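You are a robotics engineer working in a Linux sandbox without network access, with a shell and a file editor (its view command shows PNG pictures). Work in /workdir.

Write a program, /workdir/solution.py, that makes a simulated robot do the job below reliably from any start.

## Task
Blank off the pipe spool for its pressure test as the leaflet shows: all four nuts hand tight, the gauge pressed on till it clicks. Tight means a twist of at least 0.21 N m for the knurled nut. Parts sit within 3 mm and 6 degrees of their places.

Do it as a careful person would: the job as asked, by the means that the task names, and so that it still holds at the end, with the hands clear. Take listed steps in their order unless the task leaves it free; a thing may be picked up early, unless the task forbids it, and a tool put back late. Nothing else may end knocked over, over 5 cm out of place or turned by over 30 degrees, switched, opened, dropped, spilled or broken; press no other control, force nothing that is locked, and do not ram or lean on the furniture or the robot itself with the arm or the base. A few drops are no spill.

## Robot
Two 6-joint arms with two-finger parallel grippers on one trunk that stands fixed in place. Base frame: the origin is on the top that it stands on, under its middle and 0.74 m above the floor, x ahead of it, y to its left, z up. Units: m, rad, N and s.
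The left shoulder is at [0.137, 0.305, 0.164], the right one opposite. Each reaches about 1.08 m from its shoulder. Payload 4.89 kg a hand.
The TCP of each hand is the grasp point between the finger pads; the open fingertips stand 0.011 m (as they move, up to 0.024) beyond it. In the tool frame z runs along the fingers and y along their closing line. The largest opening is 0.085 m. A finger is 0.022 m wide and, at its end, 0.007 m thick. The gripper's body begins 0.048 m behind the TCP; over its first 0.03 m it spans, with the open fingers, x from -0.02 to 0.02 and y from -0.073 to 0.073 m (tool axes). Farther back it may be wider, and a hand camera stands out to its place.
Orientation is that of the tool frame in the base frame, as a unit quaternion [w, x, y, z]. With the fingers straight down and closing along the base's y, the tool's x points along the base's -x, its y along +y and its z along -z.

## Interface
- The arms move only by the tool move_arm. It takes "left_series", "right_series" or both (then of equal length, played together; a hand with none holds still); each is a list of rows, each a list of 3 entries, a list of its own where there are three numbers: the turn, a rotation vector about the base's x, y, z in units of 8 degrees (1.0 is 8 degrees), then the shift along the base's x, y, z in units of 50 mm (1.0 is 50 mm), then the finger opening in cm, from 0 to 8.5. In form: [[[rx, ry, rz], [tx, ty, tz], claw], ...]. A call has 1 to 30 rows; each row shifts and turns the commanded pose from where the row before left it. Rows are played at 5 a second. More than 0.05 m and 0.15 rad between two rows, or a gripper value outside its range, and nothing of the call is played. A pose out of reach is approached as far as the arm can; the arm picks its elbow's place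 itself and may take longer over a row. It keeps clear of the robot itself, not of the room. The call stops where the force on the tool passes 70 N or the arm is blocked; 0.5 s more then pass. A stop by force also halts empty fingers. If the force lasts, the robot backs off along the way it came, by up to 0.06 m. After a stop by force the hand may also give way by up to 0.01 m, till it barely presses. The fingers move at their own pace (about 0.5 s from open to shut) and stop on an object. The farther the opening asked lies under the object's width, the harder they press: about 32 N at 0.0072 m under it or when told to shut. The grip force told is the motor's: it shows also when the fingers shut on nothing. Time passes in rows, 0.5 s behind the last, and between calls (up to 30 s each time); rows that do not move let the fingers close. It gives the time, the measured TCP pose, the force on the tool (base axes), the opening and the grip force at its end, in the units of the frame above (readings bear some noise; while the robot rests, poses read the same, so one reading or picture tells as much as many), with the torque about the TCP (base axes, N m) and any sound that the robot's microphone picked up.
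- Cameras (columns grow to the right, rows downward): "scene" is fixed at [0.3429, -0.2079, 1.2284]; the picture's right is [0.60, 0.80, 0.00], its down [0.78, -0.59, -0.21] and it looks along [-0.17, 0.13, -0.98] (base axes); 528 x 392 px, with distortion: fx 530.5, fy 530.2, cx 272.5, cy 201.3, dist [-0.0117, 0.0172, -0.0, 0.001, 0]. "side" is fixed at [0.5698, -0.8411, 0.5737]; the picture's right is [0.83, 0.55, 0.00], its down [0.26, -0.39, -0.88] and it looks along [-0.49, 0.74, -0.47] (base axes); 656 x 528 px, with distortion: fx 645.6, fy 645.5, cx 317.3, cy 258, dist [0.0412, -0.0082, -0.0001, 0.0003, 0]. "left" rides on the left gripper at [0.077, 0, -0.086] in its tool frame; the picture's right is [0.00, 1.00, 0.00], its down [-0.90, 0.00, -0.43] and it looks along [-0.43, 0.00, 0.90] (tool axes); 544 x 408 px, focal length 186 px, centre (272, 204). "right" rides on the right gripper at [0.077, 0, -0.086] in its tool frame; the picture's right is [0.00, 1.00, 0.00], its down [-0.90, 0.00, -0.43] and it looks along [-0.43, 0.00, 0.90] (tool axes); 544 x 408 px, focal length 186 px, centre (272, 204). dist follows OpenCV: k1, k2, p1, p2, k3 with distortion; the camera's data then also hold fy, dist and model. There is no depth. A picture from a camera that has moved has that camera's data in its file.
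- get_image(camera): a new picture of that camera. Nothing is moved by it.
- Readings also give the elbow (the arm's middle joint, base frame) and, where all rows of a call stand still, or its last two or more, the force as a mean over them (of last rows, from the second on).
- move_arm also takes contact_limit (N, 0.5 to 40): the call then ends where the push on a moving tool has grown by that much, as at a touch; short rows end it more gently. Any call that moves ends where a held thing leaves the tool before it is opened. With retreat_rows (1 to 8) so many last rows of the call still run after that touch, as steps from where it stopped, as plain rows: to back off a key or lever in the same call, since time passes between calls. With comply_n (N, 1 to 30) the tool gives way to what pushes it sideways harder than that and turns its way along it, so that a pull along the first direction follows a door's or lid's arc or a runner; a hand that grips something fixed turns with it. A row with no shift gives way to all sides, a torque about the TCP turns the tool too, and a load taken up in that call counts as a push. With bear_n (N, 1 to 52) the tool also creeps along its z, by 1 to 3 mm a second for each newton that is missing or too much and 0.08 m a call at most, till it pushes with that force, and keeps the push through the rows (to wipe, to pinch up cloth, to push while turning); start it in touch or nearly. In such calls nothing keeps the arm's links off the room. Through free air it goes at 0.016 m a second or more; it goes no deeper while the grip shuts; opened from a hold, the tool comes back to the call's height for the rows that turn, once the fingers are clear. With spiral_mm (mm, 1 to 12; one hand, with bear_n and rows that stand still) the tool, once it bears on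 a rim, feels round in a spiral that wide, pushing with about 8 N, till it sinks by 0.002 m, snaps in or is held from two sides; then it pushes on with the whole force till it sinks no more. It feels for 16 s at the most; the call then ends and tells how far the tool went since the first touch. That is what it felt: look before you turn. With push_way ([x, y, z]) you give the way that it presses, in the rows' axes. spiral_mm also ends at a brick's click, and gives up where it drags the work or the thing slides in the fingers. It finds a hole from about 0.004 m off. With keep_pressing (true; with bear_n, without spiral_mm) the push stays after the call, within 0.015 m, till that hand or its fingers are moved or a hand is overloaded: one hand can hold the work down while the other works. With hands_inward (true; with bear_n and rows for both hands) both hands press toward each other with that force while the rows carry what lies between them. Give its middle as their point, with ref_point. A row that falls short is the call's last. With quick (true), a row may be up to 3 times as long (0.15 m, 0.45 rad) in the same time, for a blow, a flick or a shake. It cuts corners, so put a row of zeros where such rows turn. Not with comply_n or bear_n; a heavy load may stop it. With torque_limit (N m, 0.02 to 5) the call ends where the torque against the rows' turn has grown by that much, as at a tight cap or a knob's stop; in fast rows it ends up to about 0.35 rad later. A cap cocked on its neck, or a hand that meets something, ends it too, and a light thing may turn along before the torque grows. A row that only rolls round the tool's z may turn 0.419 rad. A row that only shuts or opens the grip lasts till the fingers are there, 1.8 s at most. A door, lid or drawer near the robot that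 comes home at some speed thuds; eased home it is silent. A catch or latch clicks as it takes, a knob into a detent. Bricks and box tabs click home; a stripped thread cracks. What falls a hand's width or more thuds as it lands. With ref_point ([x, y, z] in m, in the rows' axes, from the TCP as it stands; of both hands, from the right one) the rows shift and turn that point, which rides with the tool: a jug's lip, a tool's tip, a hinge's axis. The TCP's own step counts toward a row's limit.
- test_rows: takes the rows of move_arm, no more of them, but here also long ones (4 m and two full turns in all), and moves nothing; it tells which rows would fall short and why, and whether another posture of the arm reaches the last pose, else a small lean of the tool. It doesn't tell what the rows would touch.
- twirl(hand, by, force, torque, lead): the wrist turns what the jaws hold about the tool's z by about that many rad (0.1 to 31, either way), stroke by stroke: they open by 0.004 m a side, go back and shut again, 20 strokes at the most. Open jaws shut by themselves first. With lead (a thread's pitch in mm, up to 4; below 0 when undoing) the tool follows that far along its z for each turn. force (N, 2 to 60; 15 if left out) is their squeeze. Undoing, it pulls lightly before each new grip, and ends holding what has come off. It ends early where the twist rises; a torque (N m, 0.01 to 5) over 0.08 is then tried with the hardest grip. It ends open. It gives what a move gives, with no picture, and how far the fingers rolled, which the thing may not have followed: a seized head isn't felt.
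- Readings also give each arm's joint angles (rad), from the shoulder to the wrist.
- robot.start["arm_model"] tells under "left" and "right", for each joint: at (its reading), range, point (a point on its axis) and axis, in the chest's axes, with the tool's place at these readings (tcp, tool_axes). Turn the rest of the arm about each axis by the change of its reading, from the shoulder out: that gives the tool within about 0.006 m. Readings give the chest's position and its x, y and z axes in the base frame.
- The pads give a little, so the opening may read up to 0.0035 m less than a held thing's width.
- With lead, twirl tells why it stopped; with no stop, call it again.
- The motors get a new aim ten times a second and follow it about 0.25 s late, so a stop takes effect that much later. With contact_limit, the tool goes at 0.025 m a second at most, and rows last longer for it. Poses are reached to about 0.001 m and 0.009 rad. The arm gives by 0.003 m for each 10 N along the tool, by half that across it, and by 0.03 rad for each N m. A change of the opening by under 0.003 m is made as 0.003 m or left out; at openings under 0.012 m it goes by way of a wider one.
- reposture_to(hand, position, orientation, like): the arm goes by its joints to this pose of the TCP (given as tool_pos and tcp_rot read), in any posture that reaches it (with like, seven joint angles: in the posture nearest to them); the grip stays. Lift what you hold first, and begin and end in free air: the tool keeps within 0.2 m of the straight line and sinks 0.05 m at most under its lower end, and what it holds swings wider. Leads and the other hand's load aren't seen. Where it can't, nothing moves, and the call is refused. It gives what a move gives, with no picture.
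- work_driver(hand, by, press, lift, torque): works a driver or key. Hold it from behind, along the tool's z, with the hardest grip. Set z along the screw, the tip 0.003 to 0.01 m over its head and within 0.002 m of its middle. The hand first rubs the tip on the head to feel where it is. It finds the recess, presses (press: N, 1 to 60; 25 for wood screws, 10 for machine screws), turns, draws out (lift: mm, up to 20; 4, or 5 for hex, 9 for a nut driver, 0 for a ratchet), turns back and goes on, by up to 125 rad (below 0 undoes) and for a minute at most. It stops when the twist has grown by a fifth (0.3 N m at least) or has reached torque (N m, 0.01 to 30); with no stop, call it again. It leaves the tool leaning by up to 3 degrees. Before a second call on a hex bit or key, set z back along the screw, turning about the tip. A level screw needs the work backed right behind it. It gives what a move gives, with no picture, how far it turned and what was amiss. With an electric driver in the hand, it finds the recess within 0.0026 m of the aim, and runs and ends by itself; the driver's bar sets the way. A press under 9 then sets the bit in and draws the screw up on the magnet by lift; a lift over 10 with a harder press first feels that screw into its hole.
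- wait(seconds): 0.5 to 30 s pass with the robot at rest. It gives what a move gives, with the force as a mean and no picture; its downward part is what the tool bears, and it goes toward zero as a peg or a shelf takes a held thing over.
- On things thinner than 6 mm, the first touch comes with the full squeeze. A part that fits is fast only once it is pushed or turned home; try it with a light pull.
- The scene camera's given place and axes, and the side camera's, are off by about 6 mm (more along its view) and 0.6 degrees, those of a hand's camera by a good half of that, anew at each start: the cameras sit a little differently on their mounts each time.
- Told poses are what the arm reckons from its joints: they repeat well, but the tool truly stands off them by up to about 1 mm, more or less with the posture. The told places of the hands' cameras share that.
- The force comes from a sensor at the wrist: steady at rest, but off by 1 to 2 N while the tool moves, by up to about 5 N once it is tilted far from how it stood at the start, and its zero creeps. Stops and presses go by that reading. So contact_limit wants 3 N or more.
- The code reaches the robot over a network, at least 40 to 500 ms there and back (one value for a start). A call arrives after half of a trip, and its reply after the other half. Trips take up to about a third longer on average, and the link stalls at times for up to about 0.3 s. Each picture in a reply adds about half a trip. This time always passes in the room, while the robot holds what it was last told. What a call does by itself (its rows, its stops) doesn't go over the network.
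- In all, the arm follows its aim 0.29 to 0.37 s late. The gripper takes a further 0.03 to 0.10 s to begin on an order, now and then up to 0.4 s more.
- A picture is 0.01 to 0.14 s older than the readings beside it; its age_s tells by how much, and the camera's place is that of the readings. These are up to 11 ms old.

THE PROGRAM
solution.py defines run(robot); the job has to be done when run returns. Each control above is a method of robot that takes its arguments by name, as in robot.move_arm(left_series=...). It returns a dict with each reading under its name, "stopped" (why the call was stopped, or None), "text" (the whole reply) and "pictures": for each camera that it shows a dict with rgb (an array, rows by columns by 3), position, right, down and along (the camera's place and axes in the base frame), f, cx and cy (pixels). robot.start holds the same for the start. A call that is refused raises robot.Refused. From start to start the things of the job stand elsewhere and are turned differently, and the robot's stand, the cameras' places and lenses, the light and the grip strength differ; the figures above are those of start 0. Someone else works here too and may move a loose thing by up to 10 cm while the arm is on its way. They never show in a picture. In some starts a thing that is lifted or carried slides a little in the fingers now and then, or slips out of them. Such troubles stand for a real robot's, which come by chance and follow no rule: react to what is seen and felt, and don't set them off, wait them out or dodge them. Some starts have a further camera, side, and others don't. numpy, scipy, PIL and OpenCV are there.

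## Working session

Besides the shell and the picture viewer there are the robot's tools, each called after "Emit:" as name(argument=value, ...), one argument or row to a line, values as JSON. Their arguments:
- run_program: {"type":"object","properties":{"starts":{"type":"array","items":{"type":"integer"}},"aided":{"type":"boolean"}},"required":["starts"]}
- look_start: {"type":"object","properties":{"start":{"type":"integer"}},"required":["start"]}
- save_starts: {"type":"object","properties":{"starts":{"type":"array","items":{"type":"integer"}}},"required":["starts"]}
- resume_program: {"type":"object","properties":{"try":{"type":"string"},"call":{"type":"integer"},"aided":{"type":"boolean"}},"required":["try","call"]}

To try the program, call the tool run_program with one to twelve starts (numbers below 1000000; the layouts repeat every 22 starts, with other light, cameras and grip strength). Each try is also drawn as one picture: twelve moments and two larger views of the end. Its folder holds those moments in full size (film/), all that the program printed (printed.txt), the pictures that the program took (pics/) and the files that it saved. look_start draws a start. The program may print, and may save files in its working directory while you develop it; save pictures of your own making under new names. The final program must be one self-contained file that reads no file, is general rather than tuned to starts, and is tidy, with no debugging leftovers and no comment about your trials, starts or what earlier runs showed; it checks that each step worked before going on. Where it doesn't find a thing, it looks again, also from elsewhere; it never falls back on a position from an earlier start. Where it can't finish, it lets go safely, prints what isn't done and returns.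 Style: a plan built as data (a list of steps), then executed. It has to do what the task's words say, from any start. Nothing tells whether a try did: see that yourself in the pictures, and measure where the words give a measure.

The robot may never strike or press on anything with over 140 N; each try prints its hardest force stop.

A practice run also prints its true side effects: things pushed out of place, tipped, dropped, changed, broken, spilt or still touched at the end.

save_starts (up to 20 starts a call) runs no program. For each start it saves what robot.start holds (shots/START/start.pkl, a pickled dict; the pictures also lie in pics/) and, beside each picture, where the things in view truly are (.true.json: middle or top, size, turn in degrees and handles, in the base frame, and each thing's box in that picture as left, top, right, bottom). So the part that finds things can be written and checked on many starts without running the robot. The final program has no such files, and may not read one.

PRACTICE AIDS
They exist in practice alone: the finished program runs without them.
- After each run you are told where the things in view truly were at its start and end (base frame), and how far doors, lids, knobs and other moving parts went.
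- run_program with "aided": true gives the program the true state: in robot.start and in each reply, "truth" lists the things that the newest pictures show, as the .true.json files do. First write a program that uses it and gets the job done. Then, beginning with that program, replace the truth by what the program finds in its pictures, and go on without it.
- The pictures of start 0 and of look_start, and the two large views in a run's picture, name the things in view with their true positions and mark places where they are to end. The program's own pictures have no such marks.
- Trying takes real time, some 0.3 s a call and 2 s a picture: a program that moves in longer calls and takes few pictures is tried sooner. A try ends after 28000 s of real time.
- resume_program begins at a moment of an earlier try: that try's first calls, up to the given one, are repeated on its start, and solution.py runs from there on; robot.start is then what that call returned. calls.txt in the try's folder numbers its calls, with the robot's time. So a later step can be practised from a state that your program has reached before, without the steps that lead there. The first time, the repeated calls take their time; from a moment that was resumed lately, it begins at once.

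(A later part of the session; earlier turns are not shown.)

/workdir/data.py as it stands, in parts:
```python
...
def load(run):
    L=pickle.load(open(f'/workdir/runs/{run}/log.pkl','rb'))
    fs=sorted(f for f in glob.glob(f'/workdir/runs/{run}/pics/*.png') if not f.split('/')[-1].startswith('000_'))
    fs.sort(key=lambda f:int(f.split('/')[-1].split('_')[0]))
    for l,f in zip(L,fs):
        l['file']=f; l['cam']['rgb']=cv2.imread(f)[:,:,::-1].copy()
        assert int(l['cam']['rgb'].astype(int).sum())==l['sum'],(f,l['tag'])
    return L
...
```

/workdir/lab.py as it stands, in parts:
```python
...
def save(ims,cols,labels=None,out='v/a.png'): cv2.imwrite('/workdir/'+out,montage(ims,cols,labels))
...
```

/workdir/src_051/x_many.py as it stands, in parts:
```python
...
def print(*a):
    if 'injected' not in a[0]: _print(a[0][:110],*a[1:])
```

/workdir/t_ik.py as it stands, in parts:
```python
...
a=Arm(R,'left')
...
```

View /workdir/runs/051_start115/film.png

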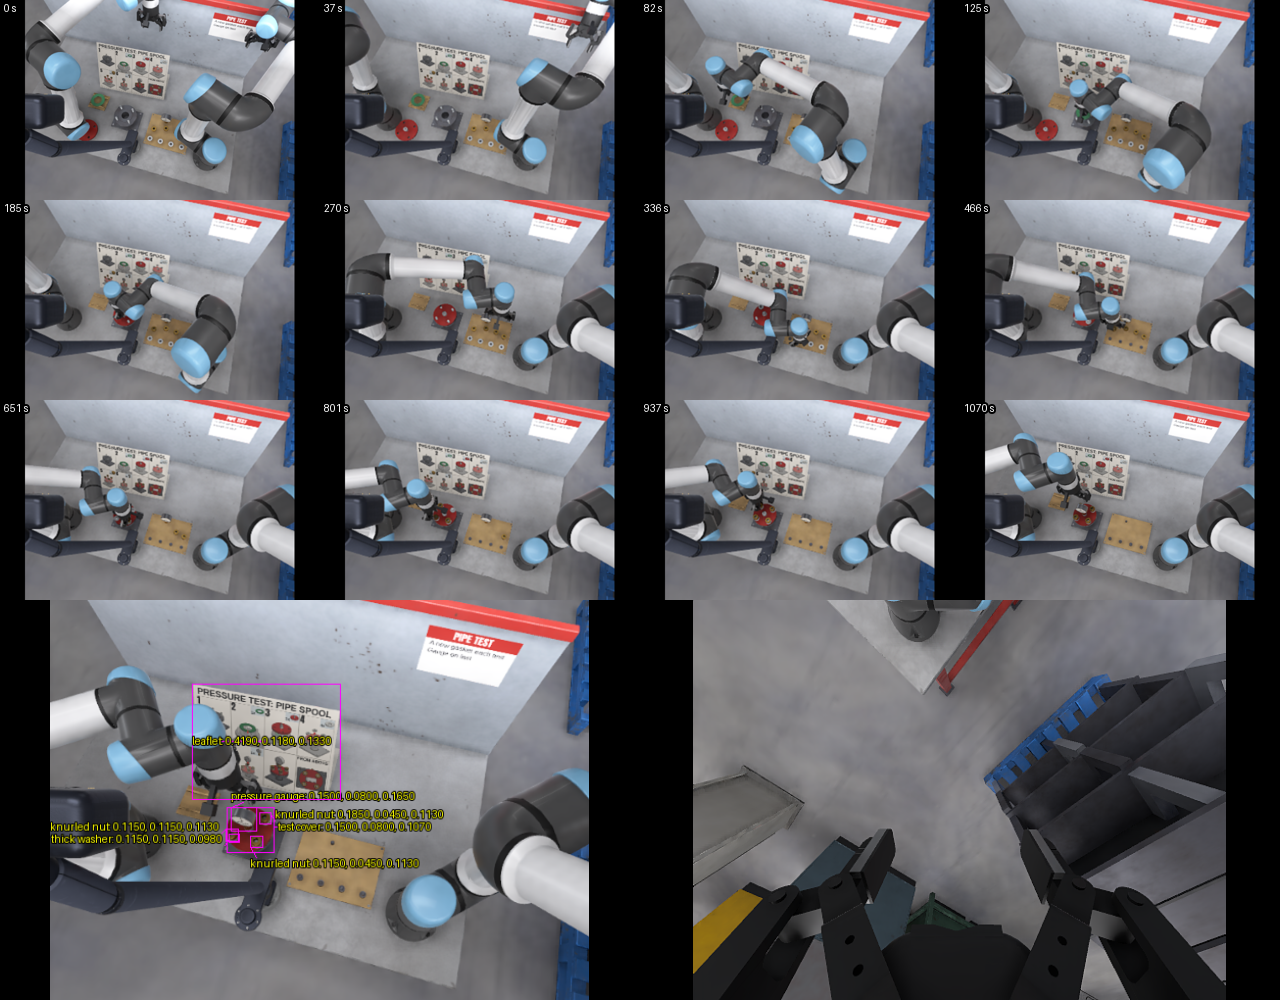

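```bash
cd /workdir; ls shots; ls shots/115 shots/115/pics; grep -n "def get_ready" -A40 src/d_job.py; grep -n "def recover" -A40 src/d_job.py; grep -n "def let_go" -A30 src/*.py
```

```text
0
1
10
100
105
11
115
12
13
14
15
16
17
18
19
2
20
21
3
4
5
6
7
8
9
shots/115:
pics
start.pkl

shots/115/pics:
000_left.json
000_left.png
000_left.true.json
000_right.json
000_right.png
000_right.true.json
000_scene.json
000_scene.png
000_scene.true.json
000_side.json
000_side.png
000_side.true.json
202:    def get_ready(self):
203-        """Park one arm and bring the other over the bench."""
204-        for arm in (self.other, self.arm):
205-            arm.move(arm.aim.at(0.42))
206-        self.other.leave()
207-        self.arm.enter()
208-
209-    # Looking
210-
211-    def find_spool(self):
212-        """Find the spool, and learn from views round it how the camera sits on its mount."""
213-        arm = self.arm
214-        if arm.lens.any():
215-            return
216-        again = self.retrying
217-        views = [self.look_from([(Pose(np.array([LANE_X, 0.0, 0.33]), yaw), 0.0)
218-                                 for yaw in ((-2.0, 2.0) if again else (0.0,))])]
219-        rough = [arm.spool] if arm.spool else search(
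220-            resting(SPOOL, (SPOOL.middle,), (0,), range(-40, 45, 10)), views,
221-            np.array([0.0, -0.2, 0.0]), np.array([0.3, 0.2, 0.0]), tries=6)
222-        if not rough or rough[0].score < 0.1:
223-            raise Trouble("the spool is not in view")
224-        spool = replace(rough[0], pos=at_height(rough[0].pos, 0.0), rot=spin(UP * rough[0].yaw),
225-                        shape=SPOOL if self.missing(COVERS) else COVERED_SPOOL)
226-        yaws = arm.yaws(spool.pos)
227-        for index, yaw in enumerate(np.linspace(yaws[0] + 0.1, yaws[-1] - 0.1, 5)):
228-            views.append(self.look_from([
229-                (Pose(at_height(spool.pos, z) + ahead * heading(yaw), yaw), 10 * z + 5 * ahead)
230-                for z in ((0.23, 0.26) if (index + again) % 2 else (0.17, 0.2, 0.24))
231-                for ahead in (-0.01, 0.01, 0.03, 0.05)]))
232-        lens, spool = calibrate(spool, views)
233-        if spool.score < 0.2:
234-            raise Trouble("the views of the spool do not agree")
235-        arm.lens, arm.spool = lens, replace(spool, shape=SPOOL)
236-
237-    def trust(self, thing, views):
238-        """A find counts for less if only one view bears it out, or if a near look has shown nothing there."""
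239-        lone = min(rate(thing, [view])[0] for view in views) < 0.2 * thing.score
240-        return 0.7 ** lone * 0.5 ** sum(apart(thing.middle, place) < 0.02 for place in self.phantoms)
241-
242-    def scan(self, views, middle, half, wanted, near=False):
756:    def recover(self):
757-        """Put down what is still held, and get the hand clear."""
758-        if self.holding():
759-            self.arm.move(self.arm.aim.at(max(self.arm.aim.pos[2] + 0.04, LEVELS[0])))
760-            self.put_aside()
761-        else:
762-            self.let_go()
763-
764-    def stand_clear(self):
765-        """End with an empty hand, high above the work."""
766-        if self.holding():
767-            self.arm.feel(0.0, 4.0)
768-        self.let_go()
769-        self.arm.move(self.arm.aim.at(0.32), claw=WIDE_OPEN)
770-
771-
772-# ---------------------------------------------------------------- the plan
773-
774-STUDS = list(enumerate(BOLT_CIRCLE, 1))
775-PLAN = [
776-    ("get the arms ready", Job.get_ready),
777-    ("find the spool", Job.find_spool),
778-    ("lay the gasket on", Job.put_on, GASKETS, CENTRE),
779-    ("put the cover on", Job.put_on, COVERS, CENTRE),
780-    *((f"put washer {number} on", Job.put_on, WASHERS, stud) for number, stud in STUDS),
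781-    *(step for number, stud in STUDS for step in ((f"put nut {number} on", Job.put_on, NUTS, stud),
782-                                                  (f"run nut {number} down", Job.run_down, stud))),
783-    *((f"tighten nut {number}", Job.tighten, stud) for number, stud in STUDS),
784-    ("see which way the gauge is to face", Job.face_spool),
785-    ("set the gauge on", Job.put_on, GAUGES, CENTRE),
786-    ("press the gauge home", Job.press_home),
787-]
788-ATTEMPTS = 10
789-
790-
791-def attempt(job, title, action, *details):
792-    """Do one action; tell whether it worked."""
793-    try:
794-        action(job, *details)
795-        return True
796-    except Exception as trouble:        # whatever it was, the job must go on or end safely
src/d_job.py:517:    def let_go(self):
src/d_job.py-518-        """Open the fingers and rise clear."""
src/d_job.py-519-        kind = KINDS[self.held.shape] if self.held else None
src/d_job.py-520-        self.hold(None)
src/d_job.py-521-        self.arm.grip(kind.opening if kind else min(max(self.arm.gap + 0.008, self.arm.claw), WIDE_OPEN))
src/d_job.py-522-        self.arm.move(self.arm.aim.at(max(self.arm.aim.pos[2] + 0.05, LEVELS[0])))
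src/d_job.py-523-
src/d_job.py-524-    # Putting down
src/d_job.py-525-
src/d_job.py-526-    def free_sites(self, radius):
src/d_job.py-527-        """Places on the bench that the latest views show as flat and bare, with their roughness."""
src/d_job.py-528-        patch = np.array([point for point in lattice((-radius, -radius), (radius, radius), 0.002)
src/d_job.py-529-                          if np.hypot(*point[:2]) < radius])
src/d_job.py-530-        sites = lattice((0.08, -0.3), (0.26, 0.3), 0.02) + UP * BOARD / 2
src/d_job.py-531-        roughness = np.full(len(sites), np.inf)
src/d_job.py-532-        for view in self.surveys.get(self.arm.works_on, []):
src/d_job.py-533-            pixels, free = view.behind(self.fixed()).locate(patch, sites)
src/d_job.py-534-            rough = np.sort(np.linalg.norm(sample(view.ridges, pixels, 2), axis=-1), axis=1)[:, -len(patch) // 25:]
src/d_job.py-535-            roughness = np.where(free.all(1), np.minimum(roughness, rough.mean(1)), roughness)
src/d_job.py-536-        return [(at_height(sites[index], BOARD), roughness[index])
src/d_job.py-537-                for index in np.argsort(roughness)[:40] if roughness[index] < 0.5]
src/d_job.py-538-
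src/d_job.py-539-    def regrip_cost(self, kind, thing, posts):
src/d_job.py-540-        """What would speak against taking the thing up again so as to right it, if it lay there."""
src/d_job.py-541-        if thing.tilt < 0.1:
src/d_job.py-542-            return 0.0
src/d_job.py-543-        grips = sorted(self.grips(kind, thing), key=lambda pair: pair[1])[:4]
src/d_job.py-544-        with self.arm.unladen():
src/d_job.py-545-            return min(40.0, *(self.cost(*grip, kind.opening, posts) for grip in grips))
src/d_job.py-546-
src/d_job.py-547-    def put_aside(self):
```

```bash
cd /workdir; cat src/c_arm.py
```

```text
# ---------------------------------------------------------------- the arms

FINGERS_DOWN = np.diag([-1.0, 1.0, -1.0])
CAMERA = np.array([0.077, 0.0, -0.086])   # in the tool frame, like all parts of the hand
COLLAR = np.array([0.05 * heading(step * TAU / 12) - 0.092 * UP for step in range(12)])      # its widest part
WIDE_OPEN = 0.085
WRIST_RANGE = 2.85
LEAST_REACH = 0.24                        # with the wrist nearer to its base, the elbow swings out to the wall
LANE_X, LANE_Y = 0.17, 0.2                # over this lane the hand may turn any way
BAY_X, BAY_FLARE = (-0.05, 0.27), 0.35    # the hand keeps to this funnel where it can
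BAY_GRACE = 0.07                          # the wrist leaves it by this much at most, as the leaflet stands there
LEVELS = (0.17, 0.205, 0.24, 0.3)         # heights at which the hand travels
NO_LOAD = np.zeros((0, 3))

# The bench, the arms' bases and the robot's trunk.
BENCH = Post(0.0, 0.0, 9.0, -0.001)
FIXTURES = [BENCH, Post(0.06, -0.42, 0.088, 0.25), Post(0.06, 0.42, 0.088, 0.25),
            Post(0.019, 0.0, 0.022, 0.75, lean=-0.194), Post(0.0, 0.0, 0.05, 0.06), Post(0.0, 0.0, 0.032, 0.097),
            Post(0.047, 0.0, 0.026, 0.097), Post(0.063, -0.0165, 0.01, 0.097), Post(0.063, 0.0165, 0.01, 0.097),
            Post(-0.07, 0.0, 0.035, 0.11)]


def finger_reach(gap):
    """How far the fingertips stand beyond the TCP at this opening."""
    return np.sqrt(0.0575 ** 2 - (0.037 - (WIDE_OPEN - gap) / 2) ** 2) - 0.033


def hand_balls(gap):
    """The hand as balls in the tool frame: x, y, z, radius."""
    tip = finger_reach(gap)
    balls = [(0.082, 0.0, -0.098, 0.028), (0.05, 0.0, -0.11, 0.025), (0.0, 0.0, -0.25, 0.06)]
    balls += [(0.0, 0.0, z, 0.043) for z in (-0.10, -0.14, -0.19)]
    for side in (-1, 1):
        for back, radius in ((0.004, 0.004), (0.012, 0.0045), (0.022, 0.006)):
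            balls += [(x, side * (gap / 2 + radius), tip - back, radius)
                      for x in (radius - 0.011, 0.0, 0.011 - radius)]
        balls += [(0.0, side * (gap / 2 + 0.012), tip - 0.036, 0.013),
                  (0.0, side * (gap / 2 + 0.018), tip - 0.055, 0.017),
                  (0.0, side * (gap / 4 + 0.033), -0.066, 0.02),
                  (0.0, side * (0.051 + gap / 12), -0.064 - gap / 4, 0.013)]
        balls += [(x, side * (0.013 + share * (gap / 2 - 0.0055)), -0.0775 + share * (tip + 0.033), 0.007)
                  for x in (-0.013, 0.013) for share in (0.4, 0.7, 1.0)]
    return np.array(balls)


def clearance(points, posts):
    """The distance of each point from the nearest obstacle."""
    x, y, z = np.moveaxis(points, -1, 0)[..., None]
    px, py, radius, top, lean, bottom = np.array(posts).T
    beside, above = np.hypot(x - px - lean * z, y - py) - radius, np.maximum(z - top, bottom - z)
    return np.where((beside > 0) & (above > 0), np.hypot(beside, above), np.maximum(beside, above)).min(axis=-1)


def room(points, discs):
    """Seen from above: the distance of each point from the nearest of these discs (x, y, radius)."""
    return (np.hypot(points[:, :1] - discs[:, 0], points[:, 1:2] - discs[:, 1]) - discs[:, 2]).min(1, initial=1.0)


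def crowding(gaps):
    """A cost that grows as distances shrink."""
    return float(np.exp(-np.maximum(gaps, -0.03) / 0.005).sum())


@dataclass
class Pose:
    """A pose of the TCP; the yaw is not wrapped, so it also tells the wrist's winding."""
    pos: np.ndarray
    yaw: float
    lean: np.ndarray = field(default_factory=lambda: np.zeros(3))

    @property
    def rot(self):
        return spin(self.lean) @ spin(UP * self.yaw) @ FINGERS_DOWN

    @property
    def eye(self):
        return self.pos + self.rot @ CAMERA

    def shifted(self, by):
        return replace(self, pos=self.pos + by)

    def at(self, z):
        return replace(self, pos=at_height(self.pos, z))

    def steps_to(self, goal, stride=0.045, swing=0.135):
        turn = abs(goal.yaw - self.yaw) + np.linalg.norm(goal.lean - self.lean)
        count = int(np.ceil(max(np.linalg.norm(goal.pos - self.pos) / stride, turn / swing, 1e-6)))
        return [Pose(self.pos + (goal.pos - self.pos) * t, self.yaw + (goal.yaw - self.yaw) * t,
                     self.lean + (goal.lean - self.lean) * t)
                for t in np.arange(1, count + 1) / count]


class Arm:
    """One arm: its readings and its moves."""

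    JOINTS = [0, 1, 3, 4, 5, 6]

    def __init__(self, robot, side):
        self.robot, self.side = robot, side
        model = robot.start["arm_model"][side]
        chest = np.array(robot.start["chest position"])
        self.zero = np.array(model["at"])[self.JOINTS]
        self.pivots = np.array(model["point"])[self.JOINTS] + chest
        axes = np.array(model["axis"])[self.JOINTS]
        self.axes = axes / np.linalg.norm(axes, axis=1)[:, None]
        self.tool = np.array(model["tcp"]) + chest, np.array(model["tool_axes"]).T
        self.sense = np.sign(self.axes[0, 2])
        self.works_on = -int(np.sign(self.pivots[0, 1]))      # the far side of the bench: +1 left, -1 right
        self.lens = np.zeros(6)         # how its camera sits on the mount; zero until that is learnt
        self.spool = None               # where this arm reckons the spool to be
        self.load = NO_LOAD             # points of what it holds, in the tool frame
        self.claw = WIDE_OPEN
        self.read(robot.start)
        self.aim = self.pose

    def read(self, reply):
        def get(name):
            return np.array(reply[f"{self.side}_{name}"], float)

        self.text = reply["text"]
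        self.joints = get("joint angles")[self.JOINTS]
        self.force, self.torque = get("ft_force"), get("ft_torque")
        self.gap = float(get("finger_gap"))
        rot = Rotation.from_quat(np.roll(get("tcp_rot"), -1)).as_matrix()
        self.pose = self.as_pose(get("tool_pos"), rot, self.joints)

    def look(self):
        picture = self.robot.get_image(camera=self.side)["pictures"][self.side]
        hand = hand_balls(self.gap)
        hand[:, :3] = self.pose.pos + hand[:, :3] @ self.pose.rot.T
        return View(picture, self.lens, hand)

    # Geometry

    def as_pose(self, pos, rot, joints):
        lean = tipping(-rot[:, 2])
        level = spin(-lean) @ rot @ FINGERS_DOWN
        wound = self.sense * (joints[0] - joints[5])
        return Pose(pos, wound + wrap(np.arctan2(level[1, 0], level[0, 0]) - wound), lean)

    def pose_at(self, joints):
        rot, shift = np.eye(3), np.zeros(3)
        for pivot, axis, change in zip(self.pivots, self.axes, joints - self.zero):
            step = spin(axis * change)
            shift, rot = shift + rot @ (pivot - step @ pivot), rot @ step
        return self.as_pose(rot @ self.tool[0] + shift, rot @ self.tool[1], joints)

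    def bearing(self, pos):
        """The way that the arm points when its wrist is over this place."""
        way = pos[:2] - self.pivots[0, :2]
        return np.arctan2(way[1], way[0]) - self.sense * np.arcsin(min(1, 0.134 / np.hypot(*way)))

    def yaws(self, pos, first=0.0, step=0.13):
        """Of the yaws that lie whole steps from the first, those that the wrist allows over this place."""
        low, high = self.bearing(pos) - WRIST_RANGE + 0.1, self.bearing(pos) + WRIST_RANGE - 0.1
        return np.arange(low + (first - low) % step, high, step)

    def wrist(self, pos, rot):
        """The middles of the three housings between the forearm and the hand."""
        last = pos - 0.242 * rot[:, 2]
        across = heading(self.bearing(last) + TAU / 4)
        outward = np.cross(rot[:, 2], across)
        second = last - 0.1 * outward / (np.linalg.norm(outward) + 1e-9)
        return last, second, second - self.sense * 0.127 * across

    @contextmanager
    def unladen(self):
        """Reckon for a while as if the hand were empty."""
        load, self.load = self.load, NO_LOAD
        try:
            yield
        finally:
            self.load = load

    def gaps(self, poses, claw, posts):
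        """For each part of the hand, its load and the wrist: the least free distance over these poses."""
        hand = hand_balls(claw)
        carried = np.vstack([hand[:, :3], self.load])
        sizes = np.concatenate([hand[:, 3], np.zeros(len(self.load)), [0.05] * 3])
        points = np.array([np.vstack([pose.pos + carried @ rot.T, *self.wrist(pose.pos, rot)])
                           for pose in poses for rot in [pose.rot]])
        inside = np.minimum(points[..., 0] - BAY_X[0], BAY_X[1] - points[..., 0]) + BAY_FLARE * points[..., 2] - sizes
        gaps = np.minimum(clearance(points, FIXTURES + posts) - sizes, np.maximum(inside + 0.01, 0.008 + 0.05 * inside))
        collar = clearance(np.array([pose.pos + COLLAR @ pose.rot.T for pose in poses]), [BENCH, *posts]) - 0.012
        reach = min(apart(wrist, self.pivots[0]) for wrist in points[:, -3])
        return np.append(gaps.min(0), (collar.min(), reach - LEAST_REACH, inside[:, -3:].min() + BAY_GRACE))

    def route(self, goal, claw, posts):
        """Up, across (straight or by the lane) and down: the legs, or None if no way is free."""
        def on_lane(pose):
            return replace(pose, pos=np.array([LANE_X, np.clip(pose.pos[1], -LANE_Y, LANE_Y), pose.pos[2]]))

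        rated = []
        for level in LEVELS:
            first, last = self.aim.at(max(level, self.aim.pos[2])), goal.at(max(level, goal.pos[2]))
            for legs in ([first, last], [first, on_lane(first), on_lane(last), last]):
                poses = [pose for a, b in zip(legs, legs[1:]) for pose in a.steps_to(b, 0.02, 0.25)]
                gaps = self.gaps(poses, max(claw, self.gap), posts)
                if gaps.min() > 0 and all(abs(pose.yaw - self.bearing(self.wrist(pose.pos, pose.rot)[0]))
                                          < WRIST_RANGE + 0.1 for pose in poses):
                    rated.append((crowding(gaps) + 0.02 * len(self.path([*legs, goal])), [*legs, goal]))
        return next((legs for _, legs in sorted(rated, key=lambda pair: pair[0])[:4] if self.reaches(legs)), None)

    # Moves

    def rows(self, poses, claws):
        return {self.side + "_series": [[(turn_between(a.rot, b.rot) / np.radians(8)).tolist(),
                                         ((b.pos - a.pos) / 0.05).tolist(), round(100 * float(claw), 3)]
                                        for a, b, claw in zip([self.aim, *poses], poses, claws)]}

    def path(self, goals, stride=0.045, swing=0.135):
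        return [pose for a, b in zip([self.aim, *goals], goals) for pose in a.steps_to(b, stride, swing)]

    def reaches(self, goals):
        poses = self.path(goals, 0.2, 0.9)[:30]
        return "fall short" not in self.robot.test_rows(**self.rows(poses, [self.claw] * len(poses)))["text"]

    def play(self, poses, claws=None, **guards):
        """Go through the poses; tell why the arm stopped early, if it did."""
        claws = [self.claw] * len(poses) if claws is None else claws
        for first in range(0, len(poses), 30):
            part = slice(first, first + 30)
            reply = self.robot.move_arm(**self.rows(poses[part], claws[part]), **guards)
            self.read(reply)
            start, self.aim, self.claw = self.aim, poses[part][-1], claws[part][-1]
            if reply["stopped"]:
                self.aim = self.stopped_at(start, self.aim)
                return reply["stopped"]
        return None

    def stopped_at(self, start, goal):
        """Where the aim is left when a straight move is cut short."""
        way = goal.pos - start.pos
        share = np.clip((self.pose.pos - start.pos) @ way / max(way @ way, 1e-12), 0, 1)
        pos = start.pos + share * way
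        if np.linalg.norm(pos - self.pose.pos) > 0.003:
            return self.pose
        still = abs(goal.yaw - start.yaw) < 1e-6
        return Pose(pos, goal.yaw if still else self.pose.yaw, start.lean + share * (goal.lean - start.lean))

    def move(self, *goals, claw=None):
        """Go through free air by straight legs; more slowly with a load."""
        poses = self.path(goals, 0.03 if len(self.load) else 0.045)
        stop = self.play(poses, None if claw is None else [claw] * len(poses))
        miss, twist = self.pose.pos - self.aim.pos, self.pose.yaw - self.aim.yaw
        tilt = self.pose.lean - self.aim.lean
        self.aim = Pose(self.aim.pos + miss - 0.7 * np.clip(miss, -0.0007, 0.0007),
                        self.aim.yaw + twist - 0.8 * np.clip(twist, -0.008, 0.008),
                        self.aim.lean + tilt - 0.8 * np.clip(tilt, -0.008, 0.008))
        if stop or np.linalg.norm(miss) > 0.012:
            raise Trouble(f"the {self.side} arm was held up: {stop or 'it fell short'}")

    def settle(self, goal):
        """Go to the goal, and take out most of what the arm then misses it by."""
        self.move(goal)
        for _ in range(2):
            miss = at_height(goal.pos - self.pose.pos, 0.0)
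            if np.linalg.norm(miss) > 0.0007:
                self.move(self.aim.shifted(0.5 * miss))

    def feel(self, height, limit, stride=0.005):
        """Go straight up or down to this height, or until the hand touches; tell whether it did."""
        stop = self.play(self.aim.steps_to(self.aim.at(height), stride), contact_limit=limit)
        if abs(self.pose.pos[2] - self.aim.pos[2]) > 0.008:
            self.aim = self.pose
            raise Trouble(f"the {self.side} arm fell short")
        return bool(stop)

    def wiggle(self, near, far):
        """Bear down lightly and circle outward, so that a hole finds its pin; then let it sink."""
        centre = self.aim
        circle = [centre.shifted(radius * heading(step * TAU / 8))
                  for step, radius in enumerate(np.linspace(near, far, 28))]
        self.play([*circle, centre, centre], bear_n=3.0, push_way=[0, 0, -1])
        self.aim = self.pose
        self.play([self.aim] * 11, bear_n=4.0, push_way=[0, 0, -1], comply_n=1.5)
        self.aim = self.pose

    def slide(self, way):
        """Bear down, and go this far across."""
        self.play([self.aim] * 5 + self.aim.steps_to(self.aim.shifted(way), 0.003),
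                  bear_n=6.0, push_way=[0, 0, -1], contact_limit=15.0)
        self.aim = self.pose

    def grip(self, claw):
        self.play([self.aim], [claw])

    def travel(self, goal, claw, posts):
        legs = self.route(goal, claw, posts)
        if legs is None:
            raise Trouble(f"the {self.side} arm finds no free way")
        if legs[0].pos[2] > self.aim.pos[2] + 0.01 and claw > self.claw:
            self.move(legs[0])
        self.move(*legs, claw=claw)

    def lift(self, posts, rise):
        """Straight up by the rise, then away from what stands close by, then up to travelling height."""
        def cost(legs):
            return 10 * apart(legs[0].pos, legs[1].pos) + sum(
                crowding(self.gaps(a.steps_to(b, 0.015), self.gap, posts)) for a, b in zip(legs, legs[1:]))

        clear = self.aim.shifted(rise * UP)
        shifts = [np.zeros(3)] + [size * heading(step * TAU / 8) for size in (0.02, 0.04, 0.06) for step in range(8)]
        ways = sorted(([clear, aside, aside.at(max(aside.pos[2] + 0.03, LEVELS[0]))]
                       for shift in shifts for aside in [clear.shifted(shift + rise * UP)]), key=cost)
        self.move(*next((legs for legs in ways[:4] if self.reaches(legs)), [clear.at(ways[0][2].pos[2])]))

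    def swing(self, *postures):
        """Go by the joints through upright postures (base, shoulder, elbow, roll)."""
        poses, joints = [self.aim], self.joints
        for base, shoulder, elbow, roll in postures:
            goal = np.array([base, shoulder, elbow, shoulder + elbow, np.pi / 2, roll])
            count = int(np.abs(goal - joints).max() / 0.055) + 1
            for t in np.arange(1, count + 1) / count:
                poses += poses[-1].steps_to(self.pose_at(joints + (goal - joints) * t), 0.049)
            joints = goal
        stop = self.play(poses[1:])
        if stop:
            raise Trouble(f"the {self.side} arm was held up: {stop}")

    def leave(self):
        """Swing out, high up, so that the shoulder leaves the bench to the other arm."""
        self.swing((min(self.joints[0], 0.9), 0.0, 0.8, self.joints[5]), (-2.4, 0.0, 0.7, 0.0))

    def enter(self):
        self.swing((0.0, 0.0, 0.9, 0.0), (0.8, 0.0, 1.2, 0.8))
```

```bash
cd /workdir; cat > t_starts.py <<'E'
import pickle,glob,numpy as np
for s in sorted(int(p.split('/')[1]) for p in glob.glob('shots/*/start.pkl')):
    d=pickle.load(open(f'shots/{s}/start.pkl','rb'))
    print(s,'L',np.round(d['left_tool_pos'],2),np.round(d['left_joint angles'],2)[[0,1,3]],'R',np.round(d['right_tool_pos'],2),np.round(d['right_joint angles'],2)[[0,1,3,4,5,6]])
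E
python t_starts.py; head -30 runs/051_start115/calls.txt | cut -c1-260; cat runs/051_start115/printed.txt | head -30
```

```text
0 L [0.54 0.58 0.38] [-0.59  0.    1.47] R [0.38 0.06 0.32] [0.74 0.16 1.46 1.63 1.57 0.74]
1 L [0.47 0.02 0.39] [0.53 0.16 1.28] R [ 0.55 -0.48  0.39] [-0.39 -0.03  1.48  1.44  1.57 -0.39]
2 L [0.47 0.4  0.29] [-0.28 -0.23  1.91] R [0.56 0.01 0.32] [0.51 0.37 1.2  1.57 1.57 0.5 ]
3 L [0.47 0.47 0.3 ] [-0.45 -0.24  1.9 ] R [0.47 0.01 0.33] [0.58 0.22 1.36 1.58 1.57 0.58]
4 L [0.51 0.51 0.29] [-0.5  -0.13  1.83] R [ 0.56 -0.04  0.31] [0.43 0.29 1.34 1.63 1.57 0.43]
5 L [ 0.56 -0.03  0.31] [0.54 0.41 1.15] R [ 0.53 -0.47  0.38] [-0.39 -0.08  1.57  1.48  1.57 -0.39]
6 L [0.49 0.42 0.34] [-0.3  -0.19  1.75] R [0.56 0.   0.31] [0.49 0.36 1.24 1.6  1.57 0.49]
7 L [0.44 0.58 0.32] [-0.72 -0.24  1.84] R [0.39 0.04 0.39] [0.72 0.14 1.3  1.44 1.57 0.72]
8 L [ 0.56 -0.02  0.33] [0.52 0.4  1.12] R [ 0.47 -0.54  0.38] [-0.61 -0.21  1.68  1.47  1.57 -0.61]
9 L [0.56 0.02 0.37] [0.46 0.32 1.13] R [ 0.54 -0.55  0.36] [-0.54 -0.02  1.56  1.54  1.57 -0.54]
10 L [ 0.39 -0.01  0.36] [0.67 0.08 1.45] R [ 0.53 -0.52  0.3 ] [-0.48 -0.07  1.75  1.68  1.57 -0.48]
11 L [0.56 0.   0.36] [0.49 0.36 1.1 ] R [ 0.45 -0.42  0.31] [-0.34 -0.29  1.9   1.62  1.57 -0.34]
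12 L [ 0.39 -0.01  0.37] [0.67 0.08 1.43] R [ 0.55 -0.53  0.29] [-0.5  -0.01  1.73  1.72  1.57 -0.5 ]
13 L [0.56 0.04 0.37] [0.44 0.3  1.15] R [ 0.42 -0.38  0.39] [-0.26 -0.37  1.75  1.38  1.57 -0.26]
14 L [0.56 0.5  0.37] [-0.44 -0.02  1.53] R [ 0.56 -0.03  0.32] [0.46 0.31 1.27 1.58 1.57 0.46]
15 L [0.56 0.01 0.31] [0.48 0.34 1.26] R [ 0.5  -0.42  0.32] [-0.32 -0.18  1.81  1.62  1.57 -0.32]
16 L [0.46 0.61 0.32] [-0.76 -0.17  1.8 ] R [0.39 0.04 0.37] [0.72 0.13 1.36 1.49 1.57 0.71]
17 L [0.47 0.03 0.39] [0.52 0.15 1.31] R [ 0.43 -0.43  0.37] [-0.39 -0.34  1.8   1.46  1.57 -0.39]
18 L [ 0.39 -0.01  0.36] [0.66 0.07 1.46] R [ 0.51 -0.42  0.32] [-0.31 -0.15  1.78  1.63  1.57 -0.31]
19 L [0.53 0.57 0.37] [-0.59 -0.05  1.56] R [0.56 0.01 0.32] [0.51 0.37 1.19 1.57 1.57 0.51]
20 L [ 0.56 -0.01  0.36] [0.51 0.38 1.1 ] R [ 0.54 -0.57  0.35] [-0.58 -0.02  1.58  1.56  1.57 -0.58]
21 L [ 0.39 -0.01  0.37] [0.67 0.08 1.43] R [ 0.43 -0.43  0.39] [-0.4  -0.33  1.73  1.4   1.57 -0.4 ]
100 L [0.47 0.04 0.39] [0.51 0.14 1.31] R [ 0.46 -0.44  0.3 ] [-0.38 -0.26  1.92  1.66  1.57 -0.38]
105 L [0.56 0.03 0.3 ] [0.45 0.3  1.33] R [ 0.56 -0.51  0.38] [-0.46 -0.01  1.48  1.48  1.57 -0.46]
115 L [0.56 0.03 0.36] [0.45 0.31 1.16] R [ 0.58 -0.51  0.36] [-0.42  0.04  1.49  1.53  1.57 -0.42]
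1 1.1 s move_arm
2 2.4 s move_arm
3 3.3 s move_arm
4 4.5 s move_arm
5 5.4 s move_arm
6 6.3 s move_arm
7 7.2 s move_arm
8 8.1 s move_arm
9 9.0 s move_arm
10 9.9 s move_arm
11 10.8 s move_arm
12 11.8 s move_arm
13 12.7 s move_arm
14 13.6 s move_arm
15 14.5 s move_arm
16 15.5 s move_arm
17 16.4 s move_arm
18 17.3 s move_arm
19 24.0 s move_arm
20 30.7 s move_arm
21 31.8 s move_arm
22 32.8 s move_arm
23 33.7 s move_arm
24 34.9 s move_arm
25 36.8 s move_arm
26 38.0 s move_arm
27 38.9 s move_arm
28 40.0 s move_arm
29 40.9 s move_arm
30 41.8 s move_arm
get the arms ready: the right arm was held up: stopped in row 2 (right hand): the force on the tool passed its limit at 79 N (the readings are from after the stop); the commanded pose is now the measured one
get clear: the right arm was held up: stopped in row 2 (right hand): the force on the tool passed its limit at 99 N (the readings are from after the stop); the commanded pose is now the measured one
get the arms ready: the right arm was held up: it fell short
get clear: the right arm was held up: stopped in row 2 (right hand): the force on the tool passed its limit at 105 N (the readings are from after the stop); the commanded pose is now the measured one
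get the arms ready: the right arm was held up: it fell short
get clear: the right arm was held up: stopped in row 2 (right hand): the force on the tool passed its limit at 80 N (the readings are from after the stop); the commanded pose is now the measured one
get the arms ready: the right arm was held up: it fell short
get clear: the right arm was held up: stopped in row 2 (right hand): the force on the tool passed its limit at 80 N (the readings are from after the stop); the commanded pose is now the measured one
get the arms ready: the right arm was held up: stopped in row 3 (right hand): the force on the tool passed its limit at 85 N (the readings are from after the stop); the commanded pose is now the measured one
get clear: the right arm was held up: stopped in row 2 (right hand): the force on the tool passed its limit at 90 N (the readings are from after the stop); the commanded pose is now the measured one
get the arms ready: the right arm was held up: stopped in row 1 (right hand): the force on the tool passed its limit at 70 N (the readings are from after the stop); the commanded pose is now the measured one
Done.
```

View /workdir/shots/115/pics/000_side.png

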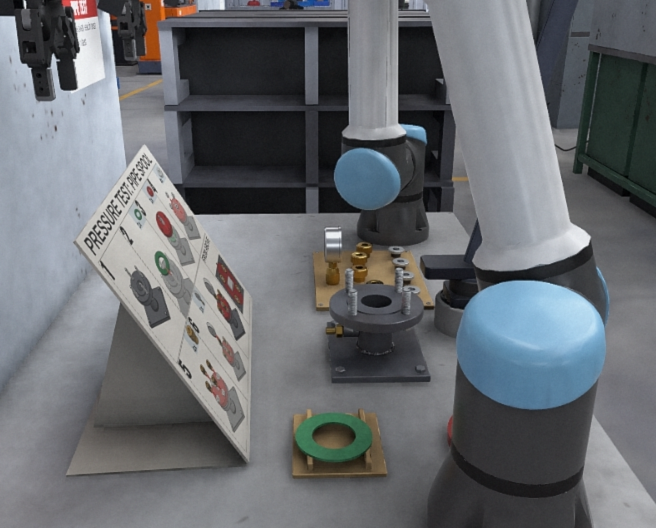

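View /workdir/shots/115/pics/000_right.png

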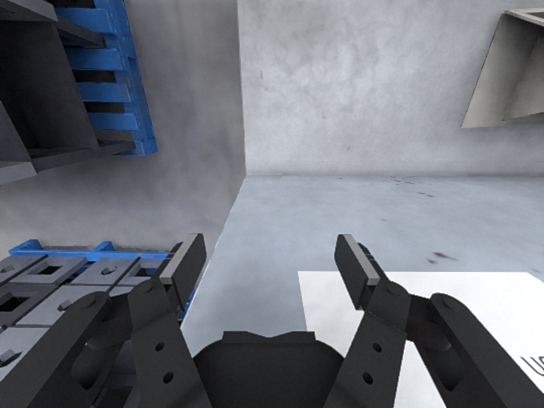

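```bash
cd /workdir; ls runs/051_start115 runs/051_start115/film; cat shots/115/pics/000_right.true.json | head -50; python - <<'E'
import json,numpy as np
c=json.load(open('shots/115/pics/000_right.json'));print(c)
p=np.array(c['position']);r=np.array(c['right']);d=np.array(c['down']);a=np.array(c['along'])
for u,v in ((246,176),(500,176)):
    ray=a+r*(u-c['cx'])/c['f']+d*(v-c['cy'])/c['f']
    print(p+ray*(-p[2]/ray[2]))
E
```

```text
runs/051_start115:
calls.txt
film
film.png
pics
printed.txt
solution.py

runs/051_start115/film:
00_0s.png
01_37s.png
02_82s.png
03_125s.png
04_185s.png
05_270s.png
06_336s.png
07_466s.png
08_651s.png
09_801s.png
10_937s.png
11_1070s.png
{"time_s": 0.0, "things": [{"name": "fibre gasket", "centre": [0.219, 0.296, 0.018], "size": [0.086, 0.086, 0.003], "yaw": -91.0, "tilt": 0, "foot_top_z": [0.016, 0.019]}, {"name": "test cover", "centre": [0.024, 0.289, 0.023], "size": [0.13, 0.13, 0.046], "yaw": -95.0, "tilt": 0, "foot_top_z": [0.0, 0.046]}, {"name": "thick washer", "centre": [0.073, -0.087, 0.021], "size": [0.03, 0.03, 0.005], "yaw": -90.0, "tilt": 0, "foot_top_z": [0.018, 0.023]}, {"name": "thick washer", "centre": [0.073, -0.149, 0.021], "size": [0.03, 0.03, 0.005], "yaw": -90.0, "tilt": 0, "foot_top_z": [0.018, 0.023]}, {"name": "thick washer", "centre": [0.073, -0.211, 0.021], "size": [0.03, 0.03, 0.005], "yaw": -90.0, "tilt": 0, "foot_top_z": [0.018, 0.023]}, {"name": "thick washer", "centre": [0.073, -0.273, 0.021], "size": [0.03, 0.03, 0.005], "yaw": -90.0, "tilt": 0, "foot_top_z": [0.018, 0.023]}, {"name": "knurled nut", "centre": [0.132, -0.094, 0.02], "size": [0.03, 0.03, 0.024], "yaw": -88.0, "tilt": 0, "foot_top_z": [0.008, 0.032]}, {"name": "knurled nut", "centre": [0.153, -0.161, 0.02], "size": [0.03, 0.03, 0.024], "yaw":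 -85.0, "tilt": 0, "foot_top_z": [0.008, 0.032]}, {"name": "knurled nut", "centre": [0.147, -0.223, 0.02], "size": [0.03, 0.03, 0.024], "yaw": -78.0, "tilt": 0, "foot_top_z": [0.008, 0.032]}, {"name": "knurled nut", "centre": [0.133, -0.273, 0.02], "size": [0.03, 0.03, 0.024], "yaw": -90.0, "tilt": 0, "foot_top_z": [0.008, 0.032]}, {"name": "pressure gauge", "centre": [0.199, -0.15, 0.059], "size": [0.063, 0.028, 0.102], "yaw": -90.0, "tilt": 0, "foot_top_z": [0.008, 0.111]}, {"name": "leaflet", "centre": [0.419, 0.118, 0.133], "size": [0.42, 0.193, 0.265], "yaw": -87.0, "tilt": 0, "foot_top_z": [0.0, 0.265], "box": [460, 8, 544, 128]}]}{'position': [0.502, -0.5053, 0.4478], 'right': [0.0005, 1.0, -0.0006], 'down': [0.9028, -0.0002, 0.43], 'along': [0.43, -0.0008, -0.9028], 'f': 186.1, 'cx': 272.0, 'cy': 204.0, 'age_s': 0.041}
[ 0.63813322 -0.57032585  0.        ]
[0.6383337  0.06096583 0.        ]
```

View /workdir/shots/115/pics/000_scene.png

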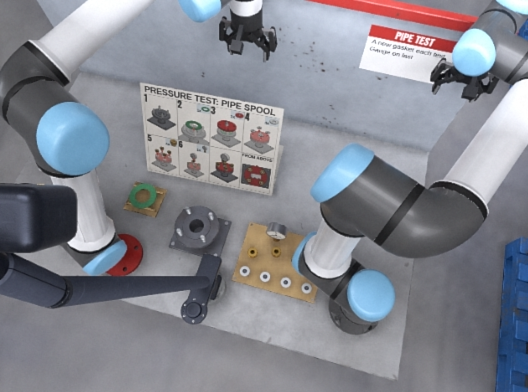

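```bash
cd /workdir; cat t_ik.py | head -30; cat lab.py; python - <<'E'
import json,numpy as np,cv2
from PIL import Image
for s in (115,105,100,9,11):
    c=json.load(open(f'shots/{s}/pics/000_scene.json'))
    im=np.array(Image.open(f'shots/{s}/pics/000_scene.png').convert('RGB')).astype(int)
    print(s,np.round(c['position'],2), np.round(c['along'],2))
c=json.load(open('shots/115/pics/000_scene.json'))
p=np.array(c['position']);r=np.array(c['right']);d=np.array(c['down']);a=np.array(c['along'])
for u,v in ((300,3),(300,9),(470,16),(470,22),(468,30),(420,22),(420,15)):
    ray=a+r*(u-c['cx'])/c['f']+d*(v-c['cy'])/c['f']
    print((u,v),[np.round(p+ray*((x-p[0])/ray[0]),3) for x in (0.6,0.62,0.638)])
im=Image.open('shots/115/pics/000_scene.png').crop((260,0,528,130)).resize((1072,520),Image.LANCZOS);im.save('v/a.png')
E
```

```text
from lab import *
from scipy.optimize import least_squares
st=pickle.load(open('shots/0/start.pkl','rb'))
class R: start=st
a=Arm(R,'left')
print(a.pivots,a.axes,a.zero,sep='\n'); print(st['arm_model']['left']['range'])
def chain(a,j):
    rot,shift=np.eye(3),np.zeros(3); out=[]
    for p,ax,c in zip(a.pivots,a.axes,j-a.zero):
        out.append(shift+rot@p)
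        s=spin(ax*c); shift,rot=shift+rot@(p-s@p),rot@s
    return np.array(out)
def ik(a,pose,j0):
    def f(j):
        q=a.pose_at(j); return np.r_[q.pos-pose.pos,0.2*turn_between(q.rot,pose.rot)]
    return least_squares(f,j0).x
j=np.array([0.8,0,1.2,1.2,1.57,0.8])
for p in ([0.17,0,0.3],[0.05,0.05,0.3],[-0.0395,0.0809,0.176],[-0.0395,0.0809,0.3],[0.0544,0.2136,0.3106]):
    j=ik(a,Pose(np.array(p),0.68),j); print(p,j,chain(a,j)[1:4].ravel())
import sys; sys.path.insert(0,'/workdir')
exec(''.join(open('/workdir/src/'+f).read() for f in ('a_head.py','b_shapes.py','b_vision.py','c_arm.py','d_job.py')))
from data import *
from montage import montage
import pickle, time
DROPS=['018_start%d'%s for s in (22,23,24,25,27,29,31,33,35,36,40,42)]
def mkview(l,lens=np.zeros(6)):
    b=hand_balls(l['gap']); b[:,:3]=l['pos']+b[:,:3]@l['rot'].T
    v=View(l['cam'],lens,b); v.l=l; return v
def spool_of(run):
    s=int(run.split('start')[1])%22
    return np.array((.1,-.08,0) if s in (0,7,16,19) else (.15,-.08,0) if s in (2,3,4,6,14) else (.15,.08,0))
def draw(v,things,z=4,half=None,others=(),col=(0,255,0)):
    im=cv2.resize(v.l['cam']['rgb'][:,:,::-1],None,fx=z,fy=z,interpolation=cv2.INTER_CUBIC)
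    for t in things:
        p,n=v.outline(t); (px,),(ok,)=v.locate(t.world(p))
        for u,o in zip(px,ok): cv2.circle(im,tuple(int(round(((a+.5)*z-.5)*4)) for a in u),4,col if o else (255,0,0),-1,cv2.LINE_AA,2)
    if half:
        c=v.project(things[0].middle); im=cv2.getRectSubPix(im,(2*half*z,2*half*z),tuple(float(round((a+.5)*z)) +.5 for a in c))
    return im
def save(ims,cols,labels=None,out='v/a.png'): cv2.imwrite('/workdir/'+out,montage(ims,cols,labels))
def free(*s): return np.diag(s)[np.array(s)>0]
np.set_printoptions(precision=2,suppress=True,linewidth=200)
import os
LENS=pickle.load(open('/workdir/lens.pkl','rb')) if os.path.exists('/workdir/lens.pkl') else {}
def cview(l): return mkview(l,LENS[l['run'],l['side']])
CEN={'gasket':.0015,'cover':.023,'washer':.0025,'nut':.012,'gauge':.051}
SH={'gasket':GASKET,'cover':COVER,'washer':WASHER,'nut':NUT,'gauge':GAUGE}
def true_things(l,name):
    return [t for t in l['truth'] if name in t['name']]
def from_truth(t,name):
    y=np.radians(t['yaw'])-(np.pi/2 if name=='gauge' else 0)
    return Thing(SH[name],np.array(t['centre'])-UP*CEN[name],spin(UP*y))
def rimstats(samples):
    from collections import defaultdict
    D=defaultdict(list)
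    for v,t in samples:
        m=v.match(t,2.0); P,PX,N,W=m; r=((PX-v.project(t.world(P)))*N).sum(1)
        px=v.project(t.world(P))
        for i,tb in enumerate(t.shape.tubes):
            q=(P-tb.foot)@tb.axes.T; rad=np.hypot(q[:,0],q[:,1]); rd=(q*[1,1,0]/(rad[:,None]+1e-9))@tb.axes
            jr=((v.project(t.world(P+1e-3*rd))-px)*N).sum(1); jz=((v.project(t.world(P+1e-3*tb.axes[2]))-px)*N).sum(1)
            for R in {tb.outer,tb.inner}-{0}:
                on=abs(rad-R)<1e-6
                for nm,sel in (('z=%.4f'%tb.low,abs(q[:,2]-tb.low)<1e-6),('z=%.4f'%tb.high,abs(q[:,2]-tb.high)<1e-6),('limb %.4f'%tb.low,(q[:,2]>tb.low+1e-6)&(q[:,2]<tb.high-1e-6))):
                    k=on&sel
                    if k.any(): D['R=%.4f %s'%(R,nm)].append(np.c_[jr[k],jz[k],r[k],W[k]])
    for k,a in sorted(D.items()):
        a=np.concatenate(a); w=a[:,3]; x=np.zeros(2)
        for _ in range(8):
            ww=w/(1+((a[:,2]-a[:,:2]@x)/.4)**2); x=np.linalg.solve((a[:,:2].T*ww)@a[:,:2]+1e-3*ww.sum()*np.eye(2)+1e-9*np.eye(2),(a[:,:2].T*ww)@a[:,2])
        print('  %-26s n/view %5.1f  w %.2f  dR %+.2f dz %+.2f  mad %.2f px'%(k,len(a)/len(samples),w.mean(),*x,np.median(abs(a[:,2]-a[:,:2]@x)[w>0.05])))
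OFF=pickle.load(open('/workdir/off.pkl','rb')) if os.path.exists('/workdir/off.pkl') else {}
def logs(run):
    L=pickle.load(open(f'/workdir/runs/{run}/log.pkl','rb'))
    fs=[f for f in glob.glob(f'/workdir/runs/{run}/pics/*.png') if not f.split('/')[-1].startswith('000_')]
    fs.sort(key=lambda f:int(f.split('/')[-1].split('_')[0]))
    for l,f in zip(L,fs): l['file']=f; l['run']=run
    return L[:len(fs)]
def lv(l):
    if 'rgb' not in l['cam']:
        l['cam']['rgb']=cv2.imread(l['file'])[:,:,::-1].copy(); assert int(l['cam']['rgb'].astype(int).sum())==l['sum']
    return mkview(l,l['lens'])
115 [-0.17 -0.23  1.17] [ 0.38  0.1  -0.92]
105 [0.37 0.14 1.21] [-0.21 -0.1  -0.97]
100 [ 0.06 -0.02  1.51] [ 0.16  0.05 -0.99]
9 [-0.33 -0.09  1.49] [ 0.39 -0.02 -0.92]
11 [0.35 0.16 1.09] [-0.24 -0.16 -0.96]
(300, 3) [array([ 0.6  , -0.08 ,  0.501]), array([ 0.62 , -0.076,  0.484]), array([ 0.638, -0.073,  0.468])]
(300, 9) [array([ 0.6  , -0.081,  0.485]), array([ 0.62 , -0.078,  0.467]), array([ 0.638, -0.074,  0.451])]
(470, 16) [array([ 0.6  , -0.444,  0.551]), array([ 0.62 , -0.45 ,  0.535]), array([ 0.638, -0.455,  0.52 ])]
(470, 22) [array([ 0.6  , -0.451,  0.537]), array([ 0.62 , -0.456,  0.52 ]), array([ 0.638, -0.462,  0.506])]
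(468, 30) [array([ 0.6  , -0.455,  0.516]), array([ 0.62 , -0.461,  0.499]), array([ 0.638, -0.467,  0.484])]
(420, 22) [array([ 0.6  , -0.353,  0.513]), array([ 0.62 , -0.356,  0.496]), array([ 0.638, -0.359,  0.481])]
(420, 15) [array([ 0.6  , -0.347,  0.53 ]), array([ 0.62 , -0.35 ,  0.514]), array([ 0.638, -0.353,  0.499])]
```

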